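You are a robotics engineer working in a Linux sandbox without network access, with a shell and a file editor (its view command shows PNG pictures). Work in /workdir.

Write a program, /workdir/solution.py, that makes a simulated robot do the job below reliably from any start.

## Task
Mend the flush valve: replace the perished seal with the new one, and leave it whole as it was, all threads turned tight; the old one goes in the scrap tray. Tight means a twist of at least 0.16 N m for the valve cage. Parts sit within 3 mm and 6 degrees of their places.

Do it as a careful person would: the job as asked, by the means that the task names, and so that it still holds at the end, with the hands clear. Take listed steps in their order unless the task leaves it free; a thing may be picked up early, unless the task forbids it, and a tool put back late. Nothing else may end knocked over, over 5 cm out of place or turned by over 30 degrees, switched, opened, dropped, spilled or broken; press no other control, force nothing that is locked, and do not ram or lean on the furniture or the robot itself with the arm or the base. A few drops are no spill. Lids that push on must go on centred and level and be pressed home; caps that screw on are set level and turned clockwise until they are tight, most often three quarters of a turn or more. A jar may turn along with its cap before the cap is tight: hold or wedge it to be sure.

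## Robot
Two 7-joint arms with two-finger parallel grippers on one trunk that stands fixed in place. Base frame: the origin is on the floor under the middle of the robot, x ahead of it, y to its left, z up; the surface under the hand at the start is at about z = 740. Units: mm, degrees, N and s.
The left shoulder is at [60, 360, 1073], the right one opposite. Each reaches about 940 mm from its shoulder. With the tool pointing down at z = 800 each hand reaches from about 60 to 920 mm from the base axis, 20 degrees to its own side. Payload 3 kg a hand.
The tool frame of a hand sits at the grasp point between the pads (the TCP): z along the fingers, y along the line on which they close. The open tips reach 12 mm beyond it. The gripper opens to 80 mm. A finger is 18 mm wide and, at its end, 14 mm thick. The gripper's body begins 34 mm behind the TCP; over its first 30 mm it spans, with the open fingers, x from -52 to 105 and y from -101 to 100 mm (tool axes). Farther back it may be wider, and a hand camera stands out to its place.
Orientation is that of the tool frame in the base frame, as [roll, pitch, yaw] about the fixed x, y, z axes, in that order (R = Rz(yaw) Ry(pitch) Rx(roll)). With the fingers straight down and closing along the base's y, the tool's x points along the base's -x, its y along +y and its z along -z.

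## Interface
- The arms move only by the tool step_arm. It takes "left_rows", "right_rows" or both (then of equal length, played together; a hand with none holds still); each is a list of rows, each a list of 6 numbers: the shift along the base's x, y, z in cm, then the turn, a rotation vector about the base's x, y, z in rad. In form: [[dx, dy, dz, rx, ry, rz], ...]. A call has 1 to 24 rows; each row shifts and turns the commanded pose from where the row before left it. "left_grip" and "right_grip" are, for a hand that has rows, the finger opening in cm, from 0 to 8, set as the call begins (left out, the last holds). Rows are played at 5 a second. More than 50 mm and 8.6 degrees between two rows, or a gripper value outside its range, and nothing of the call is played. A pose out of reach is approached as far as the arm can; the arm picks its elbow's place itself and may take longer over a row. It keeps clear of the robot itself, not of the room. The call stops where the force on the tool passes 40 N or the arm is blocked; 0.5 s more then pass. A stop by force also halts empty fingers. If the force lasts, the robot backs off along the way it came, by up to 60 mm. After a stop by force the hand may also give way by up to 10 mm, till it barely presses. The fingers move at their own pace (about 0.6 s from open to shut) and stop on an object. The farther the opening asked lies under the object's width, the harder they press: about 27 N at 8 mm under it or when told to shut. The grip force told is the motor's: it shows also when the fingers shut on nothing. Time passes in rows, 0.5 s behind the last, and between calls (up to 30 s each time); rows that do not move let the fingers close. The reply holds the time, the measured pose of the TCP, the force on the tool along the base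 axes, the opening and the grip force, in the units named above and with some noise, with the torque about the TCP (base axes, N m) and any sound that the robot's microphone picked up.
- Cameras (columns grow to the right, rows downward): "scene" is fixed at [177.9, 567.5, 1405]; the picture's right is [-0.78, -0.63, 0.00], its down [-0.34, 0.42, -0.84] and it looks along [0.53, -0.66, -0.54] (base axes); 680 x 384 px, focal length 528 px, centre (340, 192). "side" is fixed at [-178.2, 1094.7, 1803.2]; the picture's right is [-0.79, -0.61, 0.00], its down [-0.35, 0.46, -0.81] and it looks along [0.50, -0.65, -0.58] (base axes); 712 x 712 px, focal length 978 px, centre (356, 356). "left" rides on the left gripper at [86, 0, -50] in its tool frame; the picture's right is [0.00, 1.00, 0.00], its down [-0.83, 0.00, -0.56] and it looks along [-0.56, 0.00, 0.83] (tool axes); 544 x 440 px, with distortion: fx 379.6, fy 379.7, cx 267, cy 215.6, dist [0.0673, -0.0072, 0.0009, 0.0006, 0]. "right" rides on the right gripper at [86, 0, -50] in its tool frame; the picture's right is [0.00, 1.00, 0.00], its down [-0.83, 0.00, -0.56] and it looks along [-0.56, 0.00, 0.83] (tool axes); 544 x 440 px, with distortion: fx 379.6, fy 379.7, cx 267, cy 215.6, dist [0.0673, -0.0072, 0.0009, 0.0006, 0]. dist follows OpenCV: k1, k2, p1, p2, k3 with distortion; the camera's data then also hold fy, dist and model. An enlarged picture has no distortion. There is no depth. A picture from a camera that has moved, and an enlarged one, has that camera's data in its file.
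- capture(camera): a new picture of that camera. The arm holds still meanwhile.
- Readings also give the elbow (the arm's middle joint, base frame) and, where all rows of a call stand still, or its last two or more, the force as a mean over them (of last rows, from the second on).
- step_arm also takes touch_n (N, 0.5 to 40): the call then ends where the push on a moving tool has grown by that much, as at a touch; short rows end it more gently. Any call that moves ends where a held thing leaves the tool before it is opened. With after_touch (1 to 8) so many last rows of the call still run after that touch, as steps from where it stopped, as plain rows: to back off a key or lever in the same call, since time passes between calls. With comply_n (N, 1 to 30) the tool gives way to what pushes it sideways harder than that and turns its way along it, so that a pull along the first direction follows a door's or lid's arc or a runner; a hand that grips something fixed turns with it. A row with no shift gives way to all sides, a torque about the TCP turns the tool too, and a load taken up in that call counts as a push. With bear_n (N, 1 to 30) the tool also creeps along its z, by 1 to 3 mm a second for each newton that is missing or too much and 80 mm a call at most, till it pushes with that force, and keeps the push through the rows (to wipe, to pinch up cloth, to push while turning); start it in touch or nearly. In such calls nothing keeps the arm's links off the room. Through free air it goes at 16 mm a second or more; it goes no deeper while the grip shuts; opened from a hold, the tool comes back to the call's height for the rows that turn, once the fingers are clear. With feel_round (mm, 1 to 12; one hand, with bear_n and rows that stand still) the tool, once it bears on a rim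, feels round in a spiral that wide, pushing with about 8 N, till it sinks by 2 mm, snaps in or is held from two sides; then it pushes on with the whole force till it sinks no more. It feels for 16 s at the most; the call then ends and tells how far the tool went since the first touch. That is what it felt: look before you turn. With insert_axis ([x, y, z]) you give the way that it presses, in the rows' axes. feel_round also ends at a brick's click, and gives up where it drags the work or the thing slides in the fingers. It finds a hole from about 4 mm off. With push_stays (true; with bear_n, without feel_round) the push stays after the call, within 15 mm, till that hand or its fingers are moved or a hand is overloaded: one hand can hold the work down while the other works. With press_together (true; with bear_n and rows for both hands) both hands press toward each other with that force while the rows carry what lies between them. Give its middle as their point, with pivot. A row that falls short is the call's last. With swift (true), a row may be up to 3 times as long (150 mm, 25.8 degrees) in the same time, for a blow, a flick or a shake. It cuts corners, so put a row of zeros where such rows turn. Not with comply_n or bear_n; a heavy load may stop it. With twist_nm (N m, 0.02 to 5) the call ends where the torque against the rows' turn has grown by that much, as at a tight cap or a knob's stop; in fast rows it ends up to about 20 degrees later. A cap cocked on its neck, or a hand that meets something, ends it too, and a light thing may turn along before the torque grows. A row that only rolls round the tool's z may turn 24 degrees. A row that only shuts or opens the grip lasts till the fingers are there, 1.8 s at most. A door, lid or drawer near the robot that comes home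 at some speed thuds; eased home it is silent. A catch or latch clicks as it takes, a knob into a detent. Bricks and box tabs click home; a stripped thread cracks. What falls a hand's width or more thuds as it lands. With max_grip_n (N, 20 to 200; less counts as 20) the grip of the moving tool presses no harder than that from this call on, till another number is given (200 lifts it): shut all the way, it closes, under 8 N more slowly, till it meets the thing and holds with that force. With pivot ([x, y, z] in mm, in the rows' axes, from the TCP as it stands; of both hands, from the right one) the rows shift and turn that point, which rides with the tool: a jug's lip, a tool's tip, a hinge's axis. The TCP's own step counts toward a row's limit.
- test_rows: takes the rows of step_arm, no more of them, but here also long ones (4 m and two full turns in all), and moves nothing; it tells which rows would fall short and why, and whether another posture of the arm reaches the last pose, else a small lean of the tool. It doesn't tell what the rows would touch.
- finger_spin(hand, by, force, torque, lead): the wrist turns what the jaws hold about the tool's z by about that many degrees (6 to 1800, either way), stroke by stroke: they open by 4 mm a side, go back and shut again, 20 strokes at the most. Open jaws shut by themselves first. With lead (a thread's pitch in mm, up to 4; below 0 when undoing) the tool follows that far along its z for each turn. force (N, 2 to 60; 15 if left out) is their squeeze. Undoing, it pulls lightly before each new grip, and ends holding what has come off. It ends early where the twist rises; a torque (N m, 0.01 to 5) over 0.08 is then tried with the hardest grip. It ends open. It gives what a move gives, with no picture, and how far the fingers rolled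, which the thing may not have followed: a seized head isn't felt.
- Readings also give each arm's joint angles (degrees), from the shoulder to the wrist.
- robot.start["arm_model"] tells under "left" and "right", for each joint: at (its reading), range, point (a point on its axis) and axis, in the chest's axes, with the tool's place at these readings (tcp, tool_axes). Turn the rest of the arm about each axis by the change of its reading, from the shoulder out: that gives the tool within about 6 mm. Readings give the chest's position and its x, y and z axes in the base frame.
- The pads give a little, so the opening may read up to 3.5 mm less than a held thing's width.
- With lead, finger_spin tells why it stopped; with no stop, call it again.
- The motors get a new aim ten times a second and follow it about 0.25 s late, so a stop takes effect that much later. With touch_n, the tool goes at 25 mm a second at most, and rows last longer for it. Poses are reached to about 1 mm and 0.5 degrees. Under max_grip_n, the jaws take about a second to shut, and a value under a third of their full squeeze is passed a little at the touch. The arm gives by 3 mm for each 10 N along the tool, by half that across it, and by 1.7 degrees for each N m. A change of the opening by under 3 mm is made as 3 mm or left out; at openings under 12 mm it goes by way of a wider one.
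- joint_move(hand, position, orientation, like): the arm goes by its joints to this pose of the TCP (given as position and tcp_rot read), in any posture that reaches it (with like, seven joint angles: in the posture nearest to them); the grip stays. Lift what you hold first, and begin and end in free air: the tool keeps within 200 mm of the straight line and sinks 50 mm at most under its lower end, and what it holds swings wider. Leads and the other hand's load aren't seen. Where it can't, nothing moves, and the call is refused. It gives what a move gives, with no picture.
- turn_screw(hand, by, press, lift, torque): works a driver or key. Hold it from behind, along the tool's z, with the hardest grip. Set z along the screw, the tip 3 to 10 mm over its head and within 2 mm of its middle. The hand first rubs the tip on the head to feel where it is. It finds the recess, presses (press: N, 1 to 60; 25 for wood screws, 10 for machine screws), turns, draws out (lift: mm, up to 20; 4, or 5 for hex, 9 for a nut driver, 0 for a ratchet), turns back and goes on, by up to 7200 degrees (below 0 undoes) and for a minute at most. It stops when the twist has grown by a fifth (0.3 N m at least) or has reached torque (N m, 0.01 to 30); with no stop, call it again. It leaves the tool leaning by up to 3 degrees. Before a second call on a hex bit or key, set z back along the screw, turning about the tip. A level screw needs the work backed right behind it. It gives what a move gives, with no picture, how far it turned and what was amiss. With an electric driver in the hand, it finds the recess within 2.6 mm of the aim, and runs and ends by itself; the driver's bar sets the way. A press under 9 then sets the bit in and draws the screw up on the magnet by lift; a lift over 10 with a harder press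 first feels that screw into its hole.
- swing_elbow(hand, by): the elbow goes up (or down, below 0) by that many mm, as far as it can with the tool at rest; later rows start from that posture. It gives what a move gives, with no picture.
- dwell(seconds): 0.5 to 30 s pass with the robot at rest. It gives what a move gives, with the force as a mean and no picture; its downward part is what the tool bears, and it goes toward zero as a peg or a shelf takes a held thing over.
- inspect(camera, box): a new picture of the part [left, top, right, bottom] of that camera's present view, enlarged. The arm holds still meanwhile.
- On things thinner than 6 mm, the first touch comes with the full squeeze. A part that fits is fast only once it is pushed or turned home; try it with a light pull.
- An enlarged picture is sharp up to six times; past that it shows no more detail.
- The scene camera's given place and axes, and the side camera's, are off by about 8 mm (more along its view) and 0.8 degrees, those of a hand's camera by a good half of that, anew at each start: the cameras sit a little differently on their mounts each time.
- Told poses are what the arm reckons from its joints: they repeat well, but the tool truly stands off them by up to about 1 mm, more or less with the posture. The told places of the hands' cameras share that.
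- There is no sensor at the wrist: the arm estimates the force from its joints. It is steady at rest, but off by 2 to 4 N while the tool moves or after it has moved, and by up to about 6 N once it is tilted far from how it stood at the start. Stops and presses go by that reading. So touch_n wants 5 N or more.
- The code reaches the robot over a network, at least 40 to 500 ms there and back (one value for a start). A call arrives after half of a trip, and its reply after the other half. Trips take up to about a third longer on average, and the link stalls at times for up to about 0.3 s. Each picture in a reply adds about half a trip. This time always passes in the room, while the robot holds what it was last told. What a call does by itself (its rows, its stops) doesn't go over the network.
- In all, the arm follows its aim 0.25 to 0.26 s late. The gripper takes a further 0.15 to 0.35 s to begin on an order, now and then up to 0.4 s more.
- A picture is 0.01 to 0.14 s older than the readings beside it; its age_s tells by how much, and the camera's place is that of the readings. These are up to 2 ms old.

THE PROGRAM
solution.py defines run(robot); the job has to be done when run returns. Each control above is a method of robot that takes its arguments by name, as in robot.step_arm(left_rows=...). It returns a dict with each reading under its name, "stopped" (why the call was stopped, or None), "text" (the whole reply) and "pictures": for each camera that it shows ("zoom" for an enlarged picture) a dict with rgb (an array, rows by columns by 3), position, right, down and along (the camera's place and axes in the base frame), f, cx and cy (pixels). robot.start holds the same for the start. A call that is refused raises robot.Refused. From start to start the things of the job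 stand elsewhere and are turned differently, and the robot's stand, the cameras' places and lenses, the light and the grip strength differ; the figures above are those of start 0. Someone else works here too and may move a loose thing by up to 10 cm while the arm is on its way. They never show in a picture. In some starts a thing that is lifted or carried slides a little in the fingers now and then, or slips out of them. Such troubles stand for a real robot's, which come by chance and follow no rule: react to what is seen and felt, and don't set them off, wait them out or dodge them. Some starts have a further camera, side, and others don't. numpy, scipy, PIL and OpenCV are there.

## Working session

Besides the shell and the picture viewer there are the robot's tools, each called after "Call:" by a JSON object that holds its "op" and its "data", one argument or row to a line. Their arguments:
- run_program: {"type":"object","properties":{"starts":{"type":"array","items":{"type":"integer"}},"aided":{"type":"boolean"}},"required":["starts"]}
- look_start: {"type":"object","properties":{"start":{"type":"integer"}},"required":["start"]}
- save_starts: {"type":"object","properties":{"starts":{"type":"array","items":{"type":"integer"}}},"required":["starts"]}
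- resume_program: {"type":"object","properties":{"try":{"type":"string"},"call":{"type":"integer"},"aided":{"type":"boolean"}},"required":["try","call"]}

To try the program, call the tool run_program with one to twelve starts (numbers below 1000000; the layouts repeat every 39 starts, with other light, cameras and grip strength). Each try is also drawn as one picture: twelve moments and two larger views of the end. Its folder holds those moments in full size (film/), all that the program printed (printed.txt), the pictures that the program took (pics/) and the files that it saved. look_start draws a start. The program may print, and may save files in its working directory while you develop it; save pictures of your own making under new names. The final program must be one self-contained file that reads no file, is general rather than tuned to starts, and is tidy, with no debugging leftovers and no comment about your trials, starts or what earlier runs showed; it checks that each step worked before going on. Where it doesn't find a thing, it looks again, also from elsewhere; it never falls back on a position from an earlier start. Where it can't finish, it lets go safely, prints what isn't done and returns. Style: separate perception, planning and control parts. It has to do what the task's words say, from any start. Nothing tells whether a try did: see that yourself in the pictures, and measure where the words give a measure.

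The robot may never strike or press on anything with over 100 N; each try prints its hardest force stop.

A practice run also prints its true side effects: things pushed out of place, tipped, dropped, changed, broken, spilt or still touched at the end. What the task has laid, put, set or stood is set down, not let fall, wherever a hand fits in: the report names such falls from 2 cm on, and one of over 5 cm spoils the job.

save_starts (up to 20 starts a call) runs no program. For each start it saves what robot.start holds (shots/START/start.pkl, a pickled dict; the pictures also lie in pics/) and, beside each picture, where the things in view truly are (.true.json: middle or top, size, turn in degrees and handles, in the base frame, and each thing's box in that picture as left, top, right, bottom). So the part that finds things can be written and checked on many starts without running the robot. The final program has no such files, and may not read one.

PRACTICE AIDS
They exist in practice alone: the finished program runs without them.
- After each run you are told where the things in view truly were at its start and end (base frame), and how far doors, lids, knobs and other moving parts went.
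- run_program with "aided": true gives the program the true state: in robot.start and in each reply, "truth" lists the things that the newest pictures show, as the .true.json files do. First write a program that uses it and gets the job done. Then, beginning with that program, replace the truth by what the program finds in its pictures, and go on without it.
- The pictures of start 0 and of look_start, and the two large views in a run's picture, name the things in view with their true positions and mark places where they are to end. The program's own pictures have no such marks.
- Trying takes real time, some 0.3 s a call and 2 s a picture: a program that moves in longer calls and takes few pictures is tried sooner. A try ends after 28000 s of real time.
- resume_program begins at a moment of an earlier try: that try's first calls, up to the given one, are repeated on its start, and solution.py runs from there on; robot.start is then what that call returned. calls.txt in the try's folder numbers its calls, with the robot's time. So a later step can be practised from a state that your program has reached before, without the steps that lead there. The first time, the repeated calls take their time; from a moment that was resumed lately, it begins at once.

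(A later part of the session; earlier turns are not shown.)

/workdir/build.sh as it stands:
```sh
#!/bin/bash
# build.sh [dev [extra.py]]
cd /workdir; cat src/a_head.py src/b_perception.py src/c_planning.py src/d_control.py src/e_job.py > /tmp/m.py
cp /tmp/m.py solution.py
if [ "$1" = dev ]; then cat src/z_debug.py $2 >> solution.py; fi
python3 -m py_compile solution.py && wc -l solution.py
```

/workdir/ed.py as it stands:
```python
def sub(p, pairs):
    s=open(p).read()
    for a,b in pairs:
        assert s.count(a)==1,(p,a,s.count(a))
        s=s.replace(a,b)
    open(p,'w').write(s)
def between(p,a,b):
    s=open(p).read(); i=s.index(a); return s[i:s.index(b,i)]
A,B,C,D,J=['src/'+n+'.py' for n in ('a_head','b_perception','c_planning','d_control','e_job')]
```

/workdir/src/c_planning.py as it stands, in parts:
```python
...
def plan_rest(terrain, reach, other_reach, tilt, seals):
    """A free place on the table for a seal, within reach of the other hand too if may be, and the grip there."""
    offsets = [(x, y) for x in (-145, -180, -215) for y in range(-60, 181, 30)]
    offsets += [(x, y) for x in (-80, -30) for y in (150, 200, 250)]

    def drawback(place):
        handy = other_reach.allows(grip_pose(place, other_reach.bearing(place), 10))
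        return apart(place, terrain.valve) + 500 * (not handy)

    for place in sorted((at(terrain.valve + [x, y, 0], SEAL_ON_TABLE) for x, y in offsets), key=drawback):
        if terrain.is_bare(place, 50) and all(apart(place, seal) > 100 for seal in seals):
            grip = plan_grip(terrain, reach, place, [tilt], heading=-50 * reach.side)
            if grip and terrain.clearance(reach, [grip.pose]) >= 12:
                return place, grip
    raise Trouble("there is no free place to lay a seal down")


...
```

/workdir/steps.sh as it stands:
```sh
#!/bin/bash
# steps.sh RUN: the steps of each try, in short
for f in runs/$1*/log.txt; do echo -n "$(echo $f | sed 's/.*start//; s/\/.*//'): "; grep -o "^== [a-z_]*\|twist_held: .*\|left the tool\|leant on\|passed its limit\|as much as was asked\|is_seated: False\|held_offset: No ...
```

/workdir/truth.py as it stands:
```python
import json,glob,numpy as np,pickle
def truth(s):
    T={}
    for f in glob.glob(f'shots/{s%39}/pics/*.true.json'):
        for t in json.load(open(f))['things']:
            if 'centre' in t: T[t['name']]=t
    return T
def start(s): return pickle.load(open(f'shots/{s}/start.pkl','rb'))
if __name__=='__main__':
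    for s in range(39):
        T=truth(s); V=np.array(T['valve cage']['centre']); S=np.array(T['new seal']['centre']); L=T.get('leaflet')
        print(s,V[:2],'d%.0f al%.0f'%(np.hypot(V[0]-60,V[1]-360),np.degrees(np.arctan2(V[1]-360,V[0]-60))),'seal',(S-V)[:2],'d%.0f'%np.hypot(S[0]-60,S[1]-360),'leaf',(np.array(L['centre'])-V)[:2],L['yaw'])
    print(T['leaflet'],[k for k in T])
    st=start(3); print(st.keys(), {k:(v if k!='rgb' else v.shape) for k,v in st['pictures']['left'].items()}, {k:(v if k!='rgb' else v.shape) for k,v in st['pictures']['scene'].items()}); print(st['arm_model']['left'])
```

```bash
cd /workdir && python3 - <<'E'
from ed import *
sub(C,[("for x in (-145, -180, -215) for y","for x in (-180, -215, -250) for y")])
E
./build.sh dev; sed -n 1,200p mock.py | head -120
```

```text
1592 solution.py
"""Offline stand-in for the robot: perfect moves, simple renderer, crude contacts. mock.py [-e EVENT] starts..."""
import sys,os,time,io,contextlib,importlib.util
import numpy as np,cv2
from scipy.spatial.transform import Rotation as Ro
from truth import truth,start
from kin import Kin
spec=importlib.util.spec_from_file_location('sol','/workdir/solution.py'); S=importlib.util.module_from_spec(spec); spec.loader.exec_module(S)
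U=np.array([0,0,1.])
LEAF={0:(1039,16,-91),12:(1021,110,-89),13:(1068,161,-92),21:(953,150,-88),23:(921,65,-93),24:(940,-26,-90),26:(980,172,-85),29:(1074,23,-77),33:(921,-48,-101),6:(911,233,-96),7:(1047,-21,-87)}
class Refused(Exception): pass
class Mock:
    Refused=Refused
    def __init__(m,s,events=()):
        m.s=s; m.rng=np.random.default_rng(s); st=start(s%39); T=truth(s); m.events=list(events); m.notes=[]
        m.V=np.r_[T['stop ring']['centre'][:2],740.]; m.leaf=T.get('leaflet') or (lambda l:dict(centre=[l[0],l[1],873],yaw=l[2]))(LEAF.get(s%39,(m.V[0]+290,m.V[1]+60,-90)))
        m.seal={'new':np.r_[T['new seal']['centre'][:2],744.5],'old':m.V+60.5*U}; m.tray=m.V+[-25,-270,0]
        m.thread=0.; m.stack=None; m.t=0; m.n=0; m.moment=0; m.stackslid=0
        m.p={h:np.array(st[h+'_position'],float) for h in('left','right')}; m.R={h:Ro.from_euler('xyz',st[h+'_tcp_rot'],degrees=True) for h in m.p}
        m.w={h:80. for h in m.p}; m.held={h:None for h in m.p}; m.off={}; m.wr={'left':0,'right':0}
        m.kin={h:Kin(st,h) for h in m.p}; m.reach={h:S.Reach(np.add(st['chest position'],st['arm_model'][h]['point'][0])) for h in m.p}
        m.mount={h:np.r_[m.rng.normal(0,[2.5,2.5,4]),np.radians(m.rng.normal(0,.3,3))] for h in m.p}
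        m.cam=st['pictures']['left']; K=np.array([[m.cam['f'],0,m.cam['cx']],[0,m.cam['fy'],m.cam['cy']],[0,0,1]])
        px=np.stack(np.meshgrid(np.arange(544.),np.arange(440.)),-1).reshape(-1,1,2); f=cv2.undistortPoints(px,K,np.array(m.cam['dist']))[:,0]
        m.rays=np.c_[f,np.ones(len(f))].astype(np.float32)
        m.start=dict(st); m.start['pictures']=dict(st['pictures'],left=m.render('left'),right=m.render('right'))
    def note(m,x):
        if not m.notes or m.notes[-1][1]!=x: m.notes.append((m.n,x))
    def solids(m):
        V=m.V; L=[('box',V+[-58,-116,0],V+[58,62,31],(225,215,210)),('cyl',V+23.5*U,34,0,47,(215,208,200)),('cyl',V+28*U,22,0,56,(215,208,200)),('cyl',V+31.5*U,18.5,12,63,(215,208,200)),('cyl',V+[0,-80,73.5],11,0,147,(200,192,185))]
        t=m.tray
        L+=[('box',t+a,t+b,(45,43,46)) for a,b in(([-50,-65,0],[50,65,4]),([-50,-65,0],[-47,65,25]),([47,-65,0],[50,65,25]),([-50,-65,0],[50,-62,25]),([-50,62,0],[50,65,25]))]
        L+=[('box',V+[200,-560,0],V+[400,-220,170],(40,60,130))]
        if m.stack is None: foot=V+(32+min(m.thread,540)/90)*U; tube=V+53*U
        else: tube=m.stack; foot=tube-35*U; foot[2]=max(foot[2],778 if np.hypot(*(tube-V)[:2])<20 else 740)
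        L+=[('cyl',foot+4*U,38.5,34,8,(110,108,110),'stack'),('cyl',foot+45*U,31,0,10,(115,112,112),'stack'),('cyl',foot+70*U,27.5,0,48,(115,112,112),'stack'),('cyl',foot+102*U,20.7,13,16,(55,135,60),'stack'),('cyl',tube+70*U,12.5,0,114,(215,200,185),'stack'),('cyl',tube+133.5*U,20,0,13,(150,150,155),'stack')]
        for k,c in(('new',(205,50,40)),('old',(105,82,60))):
            A=np.eye(3)
            for h in m.p:
                if m.held[h]==k: y=m.R[h].apply([0,1,0]); A=A+np.outer(y,y)*(55.8/(m.w[h]+.3)-1)
            L.append(('cyl',m.seal[k],27.9,19,9,c,k,A))
        return L
    def render(m,h):
        R=m.R[h].as_matrix(); ax=R@np.array([[0,1,0],[-.83,0,-.56],[-.56,0,.83]]).T; ax/=np.linalg.norm(ax,axis=0); pos=m.p[h]+R@[86,0,-50]
        o=(pos+ax@m.mount[h][:3]); d=m.rays@(ax@Ro.from_rotvec(m.mount[h][3:]).as_matrix()).T.astype(np.float32)
        with np.errstate(all='ignore'):
            t=(740-o[2])/d[:,2]; t[t<0]=1e9; P=o+d*t[:,None]; on=(P[:,0]>m.V[0]-400)&(P[:,0]<m.V[0]+450)&(abs(P[:,1])<800)
            col=np.where(on[:,None],np.float32([140,160,135]),np.float32([130,125,130])); t[~on]=1e9
            def put(tt,ok,c,idx=slice(None)):
                ok=ok&(tt>0)&(tt<t[idx]); i=np.arange(len(t))[idx][ok]; t[i]=tt[ok]; col[i]=c
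            if m.leaf:
                c=np.array(m.leaf['centre'],float); a=np.radians(m.leaf['yaw']); e1=np.array([np.cos(a),np.sin(a),0]); b=np.cross(U,e1); e2=b*.5+U*.866; n=np.cross(e1,e2)
                tt=((c-o)@n)/(d@n); Q=o+d*tt[:,None]-c; put(tt,(abs(Q@e1)<215)&(abs(Q@e2)<152),(225,212,200)); m.leafax=(c,e1,e2,n)
            for s in m.solids():
                if s[0]=='box':
                    a,b=(s[1]-o)/d,(s[2]-o)/d; t0=np.minimum(a,b).max(1); put(t0,t0<np.maximum(a,b).min(1),s[3])
                else:
                    c,R0,r0,H,k=s[1:6]; A=s[7] if len(s)>7 else np.eye(3); oo=A@(o-c); v=c-o
                    idx=np.nonzero((d@v)**2>(v@v-R0**2-H*H/4-100)*(d*d).sum(1))[0]; dd=d[idx]@A.T
                    for z in(H/2,-H/2):
                        tt=(z-oo[2])/dd[:,2]; rr=np.hypot(oo[0]+dd[:,0]*tt,oo[1]+dd[:,1]*tt); put(tt,(rr<R0)&(rr>=r0+.5*(r0>0)),k,idx)
                    for r,sg,hh in((R0,-1,H/2),(r0,1,H/2-.5)):
                        a=(dd[:,:2]**2).sum(1); b=dd[:,:2]@oo[:2]; tt=(-b+sg*np.sqrt(b*b-a*(oo[:2]@oo[:2]-r*r)))/a; put(tt,abs(oo[2]+dd[:,2]*tt)<hh,np.array(k)*.85,idx)
        im=col.reshape(440,544,3); g=int(m.w[h]/2*4.5); im[345:,max(267-g-75,0):267-g]=50; im[345:,267+g:267+g+75]=50
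        im=np.clip(cv2.GaussianBlur(im,(0,0),.7)+m.rng.normal(0,2,im.shape),0,255).astype(np.uint8)
        if os.environ.get('PICS'): cv2.imwrite(f'/tmp/mock/{m.s}_{m.n:03d}_{h}.png',im[::-1,::-1,::-1])
        return dict(m.cam,rgb=im,position=pos,right=ax[:,0],down=ax[:,1],along=ax[:,2])
    def reply(m,stopped=None,**k):
        m.n+=1; r={'time':round(m.t,1),'stopped':stopped,'text':stopped or '','pictures':{},**k}
        for h in m.p:
            import warnings
            with warnings.catch_warnings():
                warnings.simplefilter('ignore'); e=m.R[h].as_euler('xyz',degrees=True)
            r.update({h+'_position':m.p[h].round(1).tolist(),h+'_tcp_rot':e.tolist(),h+'_force':[0,0,0],h+'_moment':[0,0,m.moment],h+'_width':round(m.w[h],1),h+'_grasp_force':27 if m.held[h] else 0,h+'_joint angles':[0]*6+[m.q7(h)]})
        return r
    def q7(m,h):
        y=m.R[h].apply([0,1,0]); a=(np.degrees(np.arctan2(-y[0],y[1]))-m.reach[h].bearing(m.p[h]))*(1 if h=='left' else -1)
        if m.R[h].apply(U)[2]>-.5: m.wr[h]=0; return 0
        m.wr[h]=m.wr[h]+(a-m.wr[h]+180)%360-180
        if not -205<m.wr[h]<116: m.note(h+' WRIST LIMIT')
        return m.wr[h]
    def capture(m,camera): m.t+=.3; return m.reply(pictures={camera:m.render(camera)})
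    def dwell(m,seconds): m.t+=seconds; return m.reply()
    def joint_move(m,hand,position,orientation,like):
        R=Ro.from_euler('xyz',orientation,degrees=True)
        if m.kin[hand].ik(np.array(position),R.as_matrix(),like) is None: m.note('IK?')
        m.p[hand],m.R[hand]=np.array(position),R; m.t+=3.5; m.collide(hand); return m.reply()
    def settle(m,k):
        c=m.seal[k]; d=c-m.V; e=c-m.tray
        z=800.5 if np.hypot(*d[:2])<2.5 else 802 if np.hypot(*d[:2])<30 else 775.5 if -58<d[0]<58 and -116<d[1]<62 else 748.5 if abs(e[0])<50 and abs(e[1])<65 else 744.5
        if c[2]-z>15: m.note(f'{k} fell {c[2]-z:.0f}')
        if z==802: c=m.V+d*max(1,14/np.hypot(*d[:2]))
        m.seal[k]=m.V+60.5*U if z==800.5 else np.r_[c[:2],z]
    def setgrip(m,h,w):
        k=m.held[h]
        if k:
            if k in m.seal and w>56: m.held[h]=None; m.settle(k)
            elif k=='cage' and w>56: m.held[h]=None; m.moment=0
            elif k=='tube' and w>26:
                m.held[h]=None
                if np.hypot(*(m.stack-m.V)[:2])<3 and m.stack[2]<815: m.stack=None; m.thread=min(m.thread,539)
                else: m.note('STACK DROPPED')
            else:
                if k in m.seal: m.w[h]=w
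                return
        m.w[h]=w; d=m.p[h]-m.V
        if m.stack is None and np.hypot(*d[:2])<8 and 95<d[2]<120 and w<55: m.held[h]='cage'; m.w[h]=54.7
        elif m.stack is None and np.hypot(*d[:2])<8 and 150<d[2]<175 and w<25: m.held[h]='tube'; m.w[h]=24.5; m.stack=m.V+53*U; m.off[h]=m.stack-m.p[h]
        else:
            for k,c in m.seal.items():
                l=m.R[h].inv().apply(c-m.p[h])
                if w<55 and abs(l[0])<9 and abs(l[1])<12 and -5<l[2]<15:
                    l[1]=0; m.held[h]=k; m.off[h]=l; m.w[h]=55.2 if np.hypot(*(c-m.V)[:2])<3 else w; m.asked=w
    def collide(m,h):
        P=m.p[h]+m.R[h].apply(S.HAND_UNDERSIDE*np.where(S.HAND_UNDERSIDE[:,2:]>-31,[1,1,1],1)+np.where(S.HAND_UNDERSIDE[:,2:]>-31,np.sign(S.HAND_UNDERSIDE[:,1:2])*[0,(m.w[h]-69)/2+1,0],0))
        if P[:,2].min()<739: m.note(f'{h} in table')
        for s in m.solids():
            if s[0]=='box': hit=np.all((P>s[1])&(P<s[2]),axis=1)
            else:
                if len(s)>6 and (s[6]==m.held[h] or s[6]=='stack' and m.held[h] in('cage','tube')): continue
                hit=(np.hypot(*(P-s[1])[:,:2].T)<s[2]-.5)&(abs(P[:,2]-s[1][2])<s[4]/2)
```

```bash
cd /workdir && export OMP_NUM_THREADS=1 OPENBLAS_NUM_THREADS=1; time timeout 570 python3 mock.py 2>&1 | cut -c1-200 | tail -45
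```

```text
0 OK 205c 360s  
1 OK 204c 358s  
2 OK 204c 356s  
3 OK 205c 359s  
4 OK 204c 356s  
5 OK 204c 359s  
6 OK 204c 356s  
7 OK 203c 355s  
8 OK 204c 357s  
9 OK 204c 355s  
10 OK 204c 357s  
11 OK 204c 356s  
12 OK 204c 358s  
13 OK 204c 358s  
14 OK 204c 358s  
15 OK 204c 357s  
16 OK 204c 357s  
17 OK 203c 357s  
18 OK 205c 361s  
19 OK 204c 357s  
20 OK 204c 358s  
21 OK 204c 360s  
22 OK 204c 358s  
23 OK 207c 361s  
24 OK 205c 356s  
25 OK 205c 359s  
26 OK 204c 357s  
27 OK 204c 356s  
28 OK 204c 357s  
29 OK 204c 358s  
30 OK 204c 358s  
31 OK 205c 357s  
32 OK 204c 357s  
33 OK 205c 360s  
34 OK 204c 357s  
35 OK 205c 360s  
36 OK 204c 357s  
37 OK 204c 357s  
38 OK 204c 357s  
real	6m9.604s
user	11m28.869s
sys	0m29.458s
```

```bash
cd /workdir && export OMP_NUM_THREADS=1 OPENBLAS_NUM_THREADS=1; sed -n '/__main__/,$p' mock.py | cut -c1-220; for e in move:old:110:100:0 move:old:110:112:0 move:old:110:-100:0 move:old:110:0:-100; do echo $e; timeout 140 python3 mock.py 3 23 12 7 $e 2>&1 | cut -c1-160; done
```

```text
if __name__=='__main__':
    a=sys.argv[1:]; ev=[x for x in a if ':' in x]; ss=[int(x) for x in a if ':' not in x] or range(39)
    from multiprocessing import Pool
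    cv2.setNumThreads(1)
    with Pool(os.cpu_count(),maxtasksperchild=1) as P:
        for r in P.imap(one,[(s,ev) for s in ss]): print(r,flush=True)
move:old:110:100:0
3 OK 205c 360s  event move:old:110:100:0@93
23 OK 207c 361s  event move:old:110:100:0@93
12 OK 204c 358s  event move:old:110:100:0@93
7 OK 203c 355s  event move:old:110:100:0@93
move:old:110:112:0
3 OK 208c 362s  event move:old:110:112:0@93
23 OK 210c 363s  event move:old:110:112:0@93
12 OK 274c 468s  event move:old:110:112:0@93; right HITS cyl[-68.   0.   4.]@190
7 OK 203c 355s  event move:old:110:112:0@93; right HITS box[ -58. -116.    0.]@185
move:old:110:-100:0
3 OK 207c 358s  event move:old:110:-100:0@93
23 OK 219c 373s  event move:old:110:-100:0@93
12 OK 217c 372s  event move:old:110:-100:0@93
7 OK 216c 370s  event move:old:110:-100:0@93
move:old:110:0:-100
3 OK 205c 358s  event move:old:110:0:-100@93
23 FAIL 238c 390s Stopped: neither hand finds a way to the old seal.
Not done: lay the old seal in the scrap tray. event move:old:110:0:-100@93
12 OK 204c 357s  event move:old:110:0:-100@93
7 OK 206c 356s  event move:old:110:0:-100@93
```

Call:
{"op": "run_program", "data": {
  "starts": [312,313,314,315,316,317,319,321,324,325,333,335],
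  "aided": true
}}

```text
start 312: the program ran to its end; ended at 423 s after 212 calls; force stops 0; side effects: none; picture: runs/039_start312/film.png
truly, at the start (base frame, mm): new seal middle [538.0, 46.0, 744.0], turned 26.0 degrees; lift tube middle [710.0, -20.0, 856.0], turned -90.0 degrees; stop ring middle [710.0, -20.0, 874.0], turned -90.0 degrees; flush button middle [710.0, -20.0, 916.0], turned -90.0 degrees; valve cage middle [710.0, -20.0, 819.0], turned -90.0 degrees; perished seal middle [710.0, -20.0, 800.0], turned -90.0 degrees; scrap tray top [685.0, -290.0, 744.0], turned -90.0 degrees; scrap tray middle [685.0, -290.0, 752.0], turned -90.0 degrees
truly, at the end (base frame, mm): new seal middle [710.0, -20.0, 800.0], turned 16.0 degrees; lift tube middle [710.0, -20.0, 856.0], turned -90.0 degrees; stop ring middle [710.0, -20.0, 874.0], turned -88.0 degrees; flush button middle [710.0, -20.0, 916.0], turned -90.0 degrees; valve cage middle [710.0, -20.0, 819.0], turned -88.0 degrees; perished seal middle [688.0, -293.0, 748.0], turned -135.0 degrees; scrap tray top [685.0, -290.0, 744.0], turned -90.0 degrees; scrap tray middle [685.0, -290.0, 752.0], turned -90.0 degrees
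truly, parts that move: tool box lid turns from 0 (shut) to 105 (open) degrees: -0 at the start, -0 to -0 on the way, -0 at the end
The valve is mended.

start 313: the program ran to its end; ended at 378 s after 205 calls; force stops 0; side effects: none; picture: runs/039_start313/film.png
truly, at the start (base frame, mm): new seal middle [717.0, 305.0, 744.0], turned -76.0 degrees; lift tube middle [660.0, 130.0, 856.0], turned -90.0 degrees; stop ring middle [660.0, 130.0, 874.0], turned -90.0 degrees; flush button middle [660.0, 130.0, 916.0], turned -90.0 degrees; valve cage middle [660.0, 130.0, 819.0], turned -90.0 degrees; perished seal middle [660.0, 130.0, 800.0], turned -90.0 degrees; scrap tray top [635.0, -140.0, 744.0], turned -90.0 degrees; scrap tray middle [635.0, -140.0, 752.0], turned -90.0 degrees
truly, at the end (base frame, mm): new seal middle [660.0, 130.0, 800.0], turned -89.0 degrees; lift tube middle [660.0, 130.0, 856.0], turned -91.0 degrees; stop ring middle [660.0, 130.0, 874.0], turned -86.0 degrees; flush button middle [660.0, 130.0, 916.0], turned -90.0 degrees; valve cage middle [660.0, 130.0, 819.0], turned -91.0 degrees; perished seal middle [637.0, -141.0, 748.0], turned -134.0 degrees; scrap tray top [635.0, -140.0, 744.0], turned -90.0 degrees; scrap tray middle [635.0, -140.0, 752.0], turned -90.0 degrees
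truly, parts that move: tool box lid turns from 0 (shut) to 105 (open) degrees: -0 at the start, -0 to -0 on the way, -0 at the end
The valve is mended.

start 314: the program ran to its end; ended at 389 s after 208 calls; force stops 0; side effects: none; picture: runs/039_start314/film.png
truly, at the start (base frame, mm): new seal middle [658.0, 185.0, 744.0], turned -56.0 degrees; lift tube middle [710.0, 30.0, 856.0], turned -90.0 degrees; stop ring middle [710.0, 30.0, 874.0], turned -90.0 degrees; flush button middle [710.0, 30.0, 916.0], turned -90.0 degrees; valve cage middle [710.0, 30.0, 819.0], turned -90.0 degrees; perished seal middle [710.0, 30.0, 800.0], turned -90.0 degrees; scrap tray top [685.0, -240.0, 744.0], turned -90.0 degrees; scrap tray middle [685.0, -240.0, 752.0], turned -90.0 degrees
truly, at the end (base frame, mm): new seal middle [710.0, 30.0, 800.0], turned -71.0 degrees; lift tube middle [709.0, 30.0, 856.0], turned -90.0 degrees; stop ring middle [710.0, 30.0, 874.0], turned -83.0 degrees; flush button middle [710.0, 30.0, 916.0], turned -90.0 degrees; valve cage middle [710.0, 30.0, 819.0], turned -85.0 degrees; perished seal middle [687.0, -243.0, 748.0], turned -124.0 degrees; scrap tray top [685.0, -240.0, 744.0], turned -90.0 degrees; scrap tray middle [685.0, -240.0, 752.0], turned -90.0 degrees
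truly, parts that move: tool box lid turns from 0 (shut) to 105 (open) degrees: -0 at the start, -0 to -0 on the way, -0 at the end
The valve is mended.

start 315: the program ran to its end; ended at 454 s after 237 calls; force stops 0; side effects: none; picture: runs/039_start315/film.png
truly, at the start (base frame, mm): new seal middle [600.0, 275.0, 744.0], turned 3.0 degrees; lift tube middle [610.0, 30.0, 856.0], turned -90.0 degrees; stop ring middle [610.0, 30.0, 874.0], turned -90.0 degrees; flush button middle [610.0, 30.0, 916.0], turned -90.0 degrees; valve cage middle [610.0, 30.0, 819.0], turned -90.0 degrees; perished seal middle [610.0, 30.0, 800.0], turned -90.0 degrees; scrap tray top [585.0, -240.0, 744.0], turned -90.0 degrees; leaflet middle [891.0, 38.0, 873.0], turned -76.0 degrees
truly, at the end (base frame, mm): new seal middle [610.0, 30.0, 800.0], turned -9.0 degrees; lift tube middle [610.0, 30.0, 856.0], turned -89.0 degrees; stop ring middle [610.0, 30.0, 874.0], turned -89.0 degrees; flush button middle [609.0, 30.0, 916.0], turned -89.0 degrees; valve cage middle [610.0, 30.0, 819.0], turned -92.0 degrees; perished seal middle [585.0, -241.0, 748.0], turned -166.0 degrees; scrap tray top [585.0, -240.0, 744.0], turned -90.0 degrees; scrap tray middle [585.0, -240.0, 752.0], turned -90.0 degrees
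truly, parts that move: tool box lid turns from 0 (shut) to 105 (open) degrees: -0 at the start, -0 to -0 on the way, -0 at the end
The valve is mended.

start 316: the program ran to its end; ended at 434 s after 212 calls; force stops 0; side effects: none; picture: runs/039_start316/film.png
truly, at the start (base frame, mm): new seal middle [589.0, 236.0, 744.0], turned -155.0 degrees; lift tube middle [660.0, 130.0, 856.0], turned -90.0 degrees; stop ring middle [660.0, 130.0, 874.0], turned -90.0 degrees; flush button middle [660.0, 130.0, 916.0], turned -90.0 degrees; valve cage middle [660.0, 130.0, 819.0], turned -90.0 degrees; perished seal middle [660.0, 130.0, 800.0], turned -90.0 degrees; scrap tray top [635.0, -140.0, 744.0], turned -90.0 degrees; scrap tray middle [635.0, -140.0, 752.0], turned -90.0 degrees
truly, at the end (base frame, mm): new seal middle [660.0, 130.0, 800.0], turned -167.0 degrees; lift tube middle [660.0, 130.0, 856.0], turned -91.0 degrees; stop ring middle [660.0, 130.0, 874.0], turned -73.0 degrees; flush button middle [660.0, 130.0, 916.0], turned -90.0 degrees; valve cage middle [660.0, 130.0, 819.0], turned -84.0 degrees; perished seal middle [638.0, -140.0, 748.0], turned -135.0 degrees; scrap tray top [635.0, -140.0, 744.0], turned -90.0 degrees; scrap tray middle [635.0, -140.0, 752.0], turned -90.0 degrees
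truly, parts that move: tool box lid turns from 0 (shut) to 105 (open) degrees: -0 at the start, -0 to -0 on the way, -0 at the end
The valve is mended.

start 317: the program ran to its end; ended at 398 s after 206 calls; force stops 0; side effects: none; picture: runs/039_start317/film.png
truly, at the start (base frame, mm): new seal middle [769.0, 204.0, 744.0], turned -35.0 degrees; lift tube middle [760.0, -20.0, 856.0], turned -90.0 degrees; stop ring middle [760.0, -20.0, 874.0], turned -90.0 degrees; flush button middle [760.0, -20.0, 916.0], turned -90.0 degrees; valve cage middle [760.0, -20.0, 819.0], turned -90.0 degrees; perished seal middle [760.0, -20.0, 800.0], turned -90.0 degrees; scrap tray top [735.0, -290.0, 744.0], turned -90.0 degrees
truly, at the end (base frame, mm): new seal middle [760.0, -20.0, 800.0], turned -38.0 degrees; lift tube middle [759.0, -20.0, 856.0], turned -89.0 degrees; stop ring middle [760.0, -20.0, 874.0], turned -89.0 degrees; flush button middle [759.0, -21.0, 916.0], turned -89.0 degrees; valve cage middle [760.0, -20.0, 819.0], turned -89.0 degrees; perished seal middle [738.0, -292.0, 748.0], turned -127.0 degrees; scrap tray top [735.0, -290.0, 744.0], turned -90.0 degrees; scrap tray middle [735.0, -290.0, 752.0], turned -90.0 degrees
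truly, parts that move: tool box lid turns from 0 (shut) to 105 (open) degrees: -0 at the start, -0 to -0 on the way, -0 at the end
The valve is mended.

start 319: the program ran to its end; ended at 394 s after 204 calls; force stops 0; side effects: none; picture: runs/039_start319/film.png
truly, at the start (base frame, mm): new seal middle [770.0, 97.0, 744.0], turned 94.0 degrees; lift tube middle [760.0, -70.0, 856.0], turned -90.0 degrees; stop ring middle [760.0, -70.0, 874.0], turned -90.0 degrees; flush button middle [760.0, -70.0, 916.0], turned -90.0 degrees; valve cage middle [760.0, -70.0, 819.0], turned -90.0 degrees; perished seal middle [760.0, -70.0, 800.0], turned -90.0 degrees; scrap tray top [735.0, -340.0, 744.0], turned -90.0 degrees; scrap tray middle [735.0, -340.0, 752.0], turned -90.0 degrees
truly, at the end (base frame, mm): new seal middle [760.0, -70.0, 800.0], turned 83.0 degrees; lift tube middle [761.0, -70.0, 856.0], turned -90.0 degrees; stop ring middle [760.0, -70.0, 874.0], turned -87.0 degrees; flush button middle [761.0, -70.0, 916.0], turned -90.0 degrees; valve cage middle [760.0, -70.0, 819.0], turned -87.0 degrees; perished seal middle [737.0, -344.0, 748.0], turned -111.0 degrees; scrap tray top [735.0, -340.0, 744.0], turned -90.0 degrees; scrap tray middle [735.0, -340.0, 752.0], turned -90.0 degrees
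truly, parts that move: tool box lid turns from 0 (shut) to 105 (open) degrees: -0 at the start, -0 to -0 on the way, -0 at the end
The valve is mended.

start 321: the program ran to its end; ended at 392 s after 215 calls; force stops 0; side effects: none; picture: runs/039_start321/film.png
truly, at the start (base frame, mm): new seal middle [507.0, 144.0, 744.0], turned 170.0 degrees; lift tube middle [610.0, 80.0, 856.0], turned -90.0 degrees; stop ring middle [610.0, 80.0, 874.0], turned -90.0 degrees; flush button middle [610.0, 80.0, 916.0], turned -90.0 degrees; valve cage middle [610.0, 80.0, 819.0], turned -90.0 degrees; perished seal middle [610.0, 80.0, 800.0], turned -90.0 degrees; scrap tray top [585.0, -190.0, 744.0], turned -90.0 degrees; leaflet middle [816.0, 199.0, 873.0], turned -77.0 degrees; scrap tray middle [585.0, -190.0, 752.0], turned -90.0 degrees
truly, at the end (base frame, mm): new seal middle [610.0, 80.0, 800.0], turned 88.0 degrees; lift tube middle [610.0, 81.0, 856.0], turned -90.0 degrees; stop ring middle [610.0, 80.0, 874.0], turned -86.0 degrees; flush button middle [610.0, 80.0, 916.0], turned -90.0 degrees; valve cage middle [610.0, 80.0, 819.0], turned -89.0 degrees; perished seal middle [588.0, -192.0, 748.0], turned -171.0 degrees; scrap tray top [585.0, -190.0, 744.0], turned -90.0 degrees; scrap tray middle [585.0, -190.0, 752.0], turned -90.0 degrees
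truly, parts that move: tool box lid turns from 0 (shut) to 105 (open) degrees: -0 at the start, -0 to -0 on the way, -0 at the end
The valve is mended.

start 324: the program ran to its end; ended at 446 s after 211 calls; force stops 0; side effects: none; picture: runs/039_start324/film.png
truly, at the start (base frame, mm): new seal middle [818.0, 306.0, 744.0], turned 74.0 degrees; lift tube middle [810.0, 130.0, 856.0], turned -90.0 degrees; stop ring middle [810.0, 130.0, 874.0], turned -90.0 degrees; flush button middle [810.0, 130.0, 916.0], turned -90.0 degrees; valve cage middle [810.0, 130.0, 819.0], turned -90.0 degrees; perished seal middle [810.0, 130.0, 800.0], turned -90.0 degrees; scrap tray top [785.0, -140.0, 744.0], turned -90.0 degrees; scrap tray middle [785.0, -140.0, 752.0], turned -90.0 degrees
truly, at the end (base frame, mm): new seal middle [810.0, 130.0, 800.0], turned 61.0 degrees; lift tube middle [810.0, 129.0, 856.0], turned -90.0 degrees; stop ring middle [810.0, 130.0, 874.0], turned -91.0 degrees; flush button middle [810.0, 129.0, 916.0], turned -90.0 degrees; valve cage middle [810.0, 130.0, 819.0], turned -90.0 degrees; perished seal middle [788.0, -140.0, 748.0], turned -127.0 degrees; scrap tray top [785.0, -140.0, 744.0], turned -90.0 degrees; scrap tray middle [785.0, -140.0, 752.0], turned -90.0 degrees
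truly, parts that move: tool box lid turns from 0 (shut) to 105 (open) degrees: -0 at the start, -0 to -0 on the way, -0 at the end
The valve is mended.

start 325: the program ran to its end; ended at 446 s after 215 calls; force stops 0; side effects: none; picture: runs/039_start325/film.png
truly, at the start (base frame, mm): new seal middle [608.0, 23.0, 744.0], turned -54.0 degrees; lift tube middle [760.0, 80.0, 856.0], turned -90.0 degrees; stop ring middle [760.0, 80.0, 874.0], turned -90.0 degrees; flush button middle [760.0, 80.0, 916.0], turned -90.0 degrees; valve cage middle [760.0, 80.0, 819.0], turned -90.0 degrees; perished seal middle [760.0, 80.0, 800.0], turned -90.0 degrees; scrap tray top [735.0, -190.0, 744.0], turned -90.0 degrees; scrap tray middle [735.0, -190.0, 752.0], turned -90.0 degrees
truly, at the end (base frame, mm): new seal middle [760.0, 80.0, 800.0], turned -71.0 degrees; lift tube middle [760.0, 79.0, 856.0], turned -91.0 degrees; stop ring middle [760.0, 80.0, 874.0], turned -89.0 degrees; flush button middle [759.0, 79.0, 916.0], turned -91.0 degrees; valve cage middle [760.0, 80.0, 819.0], turned -91.0 degrees; perished seal middle [737.0, -192.0, 748.0], turned -128.0 degrees; scrap tray top [735.0, -190.0, 744.0], turned -90.0 degrees; scrap tray middle [735.0, -190.0, 752.0], turned -90.0 degrees
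truly, parts that move: tool box lid turns from 0 (shut) to 105 (open) degrees: -0 at the start, -0 to -0 on the way, -0 at the end
The valve is mended.

start 333: the program ran to its end; ended at 410 s after 220 calls; force stops 0; side effects: none; picture: runs/039_start333/film.png
truly, at the start (base frame, mm): new seal middle [750.0, 131.0, 744.0], turned 101.0 degrees; lift tube middle [660.0, 130.0, 856.0], turned -90.0 degrees; stop ring middle [660.0, 130.0, 874.0], turned -90.0 degrees; flush button middle [660.0, 130.0, 916.0], turned -90.0 degrees; valve cage middle [660.0, 130.0, 819.0], turned -90.0 degrees; perished seal middle [660.0, 130.0, 800.0], turned -90.0 degrees; scrap tray top [635.0, -140.0, 744.0], turned -90.0 degrees; scrap tray middle [635.0, -140.0, 752.0], turned -90.0 degrees
truly, at the end (base frame, mm): new seal middle [660.0, 130.0, 800.0], turned -140.0 degrees; lift tube middle [661.0, 130.0, 856.0], turned -89.0 degrees; stop ring middle [660.0, 130.0, 874.0], turned -86.0 degrees; flush button middle [660.0, 130.0, 916.0], turned -96.0 degrees; valve cage middle [660.0, 130.0, 819.0], turned -93.0 degrees; perished seal middle [636.0, -142.0, 748.0], turned -134.0 degrees; scrap tray top [635.0, -140.0, 744.0], turned -90.0 degrees; scrap tray middle [635.0, -140.0, 752.0], turned -90.0 degrees
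truly, parts that move: tool box lid turns from 0 (shut) to 105 (open) degrees: -0 at the start, -0 to -0 on the way, -0 at the end
The valve is mended.

start 335: the program ran to its end; ended at 465 s after 214 calls; force stops 0; side effects: none; picture: runs/039_start335/film.png
truly, at the start (base frame, mm): new seal middle [743.0, -89.0, 744.0], turned 0.0 degrees; lift tube middle [610.0, -20.0, 856.0], turned -90.0 degrees; stop ring middle [610.0, -20.0, 874.0], turned -90.0 degrees; flush button middle [610.0, -20.0, 916.0], turned -90.0 degrees; valve cage middle [610.0, -20.0, 819.0], turned -90.0 degrees; perished seal middle [610.0, -20.0, 800.0], turned -90.0 degrees; scrap tray top [585.0, -290.0, 744.0], turned -90.0 degrees; leaflet middle [921.0, 65.0, 873.0], turned -93.0 degrees; scrap tray middle [585.0, -290.0, 752.0], turned -90.0 degrees
truly, at the end (base frame, mm): new seal middle [610.0, -20.0, 800.0], turned 23.0 degrees; lift tube middle [611.0, -20.0, 856.0], turned -90.0 degrees; stop ring middle [610.0, -20.0, 874.0], turned -86.0 degrees; flush button middle [611.0, -20.0, 916.0], turned -90.0 degrees; valve cage middle [610.0, -20.0, 819.0], turned -89.0 degrees; perished seal middle [585.0, -292.0, 748.0], turned -141.0 degrees; scrap tray top [585.0, -290.0, 744.0], turned -90.0 degrees; scrap tray middle [585.0, -290.0, 752.0], turned -90.0 degrees
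truly, parts that move: tool box lid turns from 0 (shut) to 105 (open) degrees: -0 at the start, -0 to -0 on the way, -0 at the end
The valve is mended.
```

```bash
cd /workdir; ./steps.sh 039; sed -n '/^def one/,/__main__/p' mock.py | cut -c1-250; cat ml.sh
```

```text
312: A B C R sl[-0. -0. -0.49]  tw0.39 tw0.91 D 
313: A B C R sl[-0.41 -0. -0.04]  tw0.61 D 
314: A B fetch sa L lower_on_seat R sl[ 0.31 -0. -1.16]  tw0.51 D 
315: A B C R sl[ 0.19 -0. -0.63]  tw1.25 scrap_old_seal find_tray pick_seal sa L find_tray pick_seal sa search find_tray 
316: A B C R sl[ 0.52 -0. -0.05]  tw0.82 D 
317: A B C R sl[ 0.97 -0. -0.46]  tw0.67 D 
319: A B C R sl[ 0.13 -0. 0.02]  tw0.57 D 
321: A B L T T fetch sa T search L lower_on_seat R sl[-0.41 0. -1.73]  tw0.95 D 
324: A B C R sl[-0.09 -0. -0.58]  tw0.90 D 
325: A B C R sl[-0.22 -0. 1.27]  tw0.48 tw0.33 D 
333: A B fetch sa search L lower_on_seat R sl[-0.1 -0. 1.66]  tw1.02 D 
335: A B C R sl[-0.38 0. -0.27] T  tw0.42 tw0.71 D 
def one(a):
    s,ev=a; os.makedirs(f'/tmp/mock/{s}',exist_ok=True); os.chdir('/workdir'); m=Mock(s,ev); os.chdir(f'/tmp/mock/{s}'); o=io.StringIO(); t=time.process_time()
    with contextlib.redirect_stdout(o): S.run(m)
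    ok=m.stack is None and m.thread==0 and np.linalg.norm(m.seal['new']-m.V-60.5*U)<1 and np.linalg.norm(m.seal['old']-m.tray)<30
    seen={}
    for n,x in m.notes: seen.setdefault(x,[]).append(n)
    return f"{s} {'OK' if ok else 'FAIL'} {m.n}c {m.t:.0f}s {'' if o.getvalue().strip()=='The valve is mended.' else o.getvalue().strip()[-330:]} "+'; '.join(f'{x}@{n[0]}' for x,n in seen.items())
if __name__=='__main__':
#!/bin/bash
# ml.sh file pattern n [nth]: excerpt of a log
awk -v p="$2" -v n=$3 -v k=${4:-1} '$0~p{c++} c>=k&&n-->0' $1 | sed 's/F=\[0,0,0\] Mz=0 //; s/ q=\[[^]]*\]//; s/ Mz=[-0-9.]*//; s/step //; s/  */ /g' | cut -c1-${W:-170}
```

```bash
cd /workdir && export OMP_NUM_THREADS=1 OPENBLAS_NUM_THREADS=1; python3 mock.py 23 move:old:110:0:-100 >/dev/null; W=120 ./ml.sh /tmp/mock/23/log.txt "== scrap_old_seal" 45 | grep -v capt; grep plan_rest /tmp/mock/23/log.txt; python3 mock.py 7 12 move:old:110:112:0 > /dev/null;  W=120 ./ml.sh /tmp/mock/7/log.txt "== pick_seal" 14 | grep -v capt; echo; W=120 ./ml.sh /tmp/mock/12/log.txt "== pick_seal" 50 | grep -v capt
```

```text
== scrap_old_seal (call 193, t=337.8)
== find_tray (call 193, t=337.8)
[194] 339.8 r n6 p=[481.6,-295.2,1070.0] h=8.8 tl=10.0 w=80.0/0 
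 -> spot_tray: ([ 587.01 -290.01 740. ],90.00)
 -> spot_seal: None
 -> find_tray: ([ 587.01 -290.01 740. ],90.00,False)
== pick_seal (call 196, t=340.6)
== stand_astride (call 196, t=340.6)
 -> plan_grip: None
== search (call 196, t=340.6)
[197] 342.8 r n7 p=[491.8,-228.9,1060.0] h=-42.4 tl=10.0 w=80.0/0 
 -> spot_seal: None
[200] 346.4 r n10 p=[400.9,-132.7,1060.0] h=33.7 tl=10.0 w=80.0/0 
 -> spot_seal: None
[203] 349.0 r n5 p=[536.6,-268.1,1060.0] h=10.9 tl=10.0 w=80.0/0 
 -> spot_seal: None
[206] 352.2 r n8 p=[691.0,-110.6,1060.0] h=72.3 tl=10.0 w=80.0/0 
 -> spot_seal: None
[209] 355.4 r n8 p=[416.7,39.1,1060.0] h=48.2 tl=10.0 w=80.0/0 
 -> spot_seal: None
[212] 359.2 r n11 p=[395.3,-391.2,1060.0] h=-5.3 tl=10.0 w=80.0/0 
 -> spot_seal: None
[215] 363.2 r n12 p=[625.4,19.5,1060.0] h=-5.7 tl=10.0 w=80.0/0 
 -> spot_seal: None
 -> search: False
== pass_seal (call 217, t=364.0)
[218] 367.8 r n15 p=[470.0,-520.0,1090.0] h=20.0 tl=0.0 w=80.0/0 
== pick_seal (call 218, t=367.8)
== stand_astride (call 218, t=367.8)
== search (call 218, t=367.8)
[219] 370.8 l n11 p=[404.4,97.6,1060.0] h=-37.3 tl=10.0 w=78.0/0 
 -> spot_seal: None
[222] 373.4 l n5 p=[538.0,234.2,1060.0] h=-14.7 tl=10.0 w=78.0/0 
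 -> spot_seal: None
[225] 376.6 l n8 p=[695.3,71.8,1060.0] h=-74.9 tl=10.0 w=78.0/0 
   -> plan_rest: ([580.01 129.99 744.5 ],G[580.01 129.99 752.7 ]h-49t0)
== pick_seal (call 181, t=325.4)
== stand_astride (call 181, t=325.4)
 -> plan_grip: G[680.01 -70.01 754.89]h5t18
[182] 328.0 r n9 g69.0 p=[680.0,-70.0,834.9] h=5.1 tl=18.0 w=69.0/0 
 -> spot_seal: [687.01 -70.01 744.5 ]
[185] 330.4 r n4 p=[687.0,-70.0,784.9] h=5.1 tl=18.0 w=69.0/0 
[186] 332.8 r n8 p=[687.0,-70.0,754.9] h=5.1 tl=18.0 w=69.0/0 
 -> stand_astride: (G[680.01 -70.01 754.89]h5t18,[687.01 -70.01 744.5 ])
[187] 333.8 r n1 g37.0 p=[687.0,-70.0,754.9] h=5.1 tl=18.0 w=37.0/27 
[188] 335.4 r n4 p=[687.0,-70.0,772.9] h=5.1 tl=18.0 w=37.0/27 
 -> pick_seal: 18
[190] 337.9 r n6 p=[687.0,-70.0,915.0] h=5.1 tl=18.0 w=37.0/27 
[191] 340.9 r n11 p=[737.0,-340.0,915.0] h=0.0 tl=18.0 w=37.0/27 

== pick_seal (call 182, t=328.6)
== stand_astride (call 182, t=328.6)
 -> plan_grip: None
== search (call 182, t=328.6)
[183] 331.2 r n9 p=[571.1,169.1,1060.0] h=-13.8 tl=0.0 w=80.0/0 
 -> spot_seal: [737.5 130.49 744.5 ]
 -> search: True
 -> plan_grip: None
== search (call 185, t=332.0)
[186] 335.4 r n13 p=[725.8,-32.8,1060.0] h=85.9 tl=0.0 w=80.0/0 
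 -> spot_seal: [741.25 128.74 744.5 ]
 -> search: True
 -> plan_grip: None
== slide_out (call 188, t=336.2)
 -> plan_slide: (P[726.51 125.97 754.89],P[677.37 116.72 754.89])
[189] 339.0 r n10 g69.0 p=[726.5,126.0,799.9] h=10.7 tl=18.0 w=69.0/0 
[190] 342.2 r n12 p=[726.5,126.0,754.9] h=10.7 tl=18.0 w=69.0/0 
[191] 343.2 r n1 g45.0 p=[726.5,126.0,754.9] h=10.7 tl=18.0 w=45.0/0 
[192] 346.6 r n13 p=[677.4,116.7,754.9] h=10.7 tl=18.0 w=45.0/0 
[193] 347.6 r n1 g69.0 p=[677.4,116.7,754.9] h=10.7 tl=18.0 w=69.0/0 
[194] 349.0 r n3 p=[677.4,116.7,834.9] h=10.7 tl=18.0 w=69.0/0 
 -> slide_out: True
 -> plan_grip: G[692.11 119.49 754.08]h32t10
[195] 350.4 r n3 g69.0 p=[692.1,119.5,834.1] h=32.2 tl=10.0 w=69.0/0 
 -> spot_seal: [736.68 128.07 744.5 ]
 -> plan_grip: None
== slide_out (call 197, t=351.2)
 -> plan_slide: (P[726.86 126.19 754.89],P[677.74 116.82 754.89])
[198] 352.6 r n3 g69.0 p=[726.8,126.2,799.9] h=10.8 tl=18.0 w=69.0/0 
[199] 355.8 r n12 p=[726.9,126.2,754.8] h=10.8 tl=18.0 w=69.0/0 
[200] 356.8 r n1 g45.0 p=[726.9,126.2,754.8] h=10.8 tl=18.0 w=45.0/0 
[201] 360.2 r n13 p=[677.7,116.8,754.9] h=10.8 tl=18.0 w=45.0/0 
[202] 361.2 r n1 g69.0 p=[677.7,116.8,754.9] h=10.8 tl=18.0 w=69.0/0 
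[203] 362.6 r n3 p=[677.7,116.8,834.9] h=10.8 tl=18.0 w=69.0/0 
 -> slide_out: True
 -> plan_grip: G[687.57 118.69 754.08]h32t10
[204] 364.0 r n3 g69.0 p=[687.6,118.7,834.1] h=32.3 tl=10.0 w=69.0/0 
 -> spot_seal: [735.17 127.09 744.5 ]
 -> plan_grip: None
== slide_out (call 206, t=364.8)
 -> plan_slide: (P[725.34 125.22 754.89],P[676.23 115.84 754.89])
[207] 366.2 r n3 g69.0 p=[725.4,125.2,799.9] h=10.8 tl=18.0 w=69.0/0 
[208] 369.4 r n12 p=[725.3,125.2,754.9] h=10.8 tl=18.0 w=69.0/0 
[209] 370.4 r n1 g45.0 p=[725.3,125.2,754.9] h=10.8 tl=18.0 w=45.0/0 
[210] 373.8 r n13 p=[676.2,115.9,754.9] h=10.8 tl=18.0 w=45.0/0 
[211] 374.8 r n1 g69.0 p=[676.2,115.9,754.9] h=10.8 tl=18.0 w=69.0/0 
```

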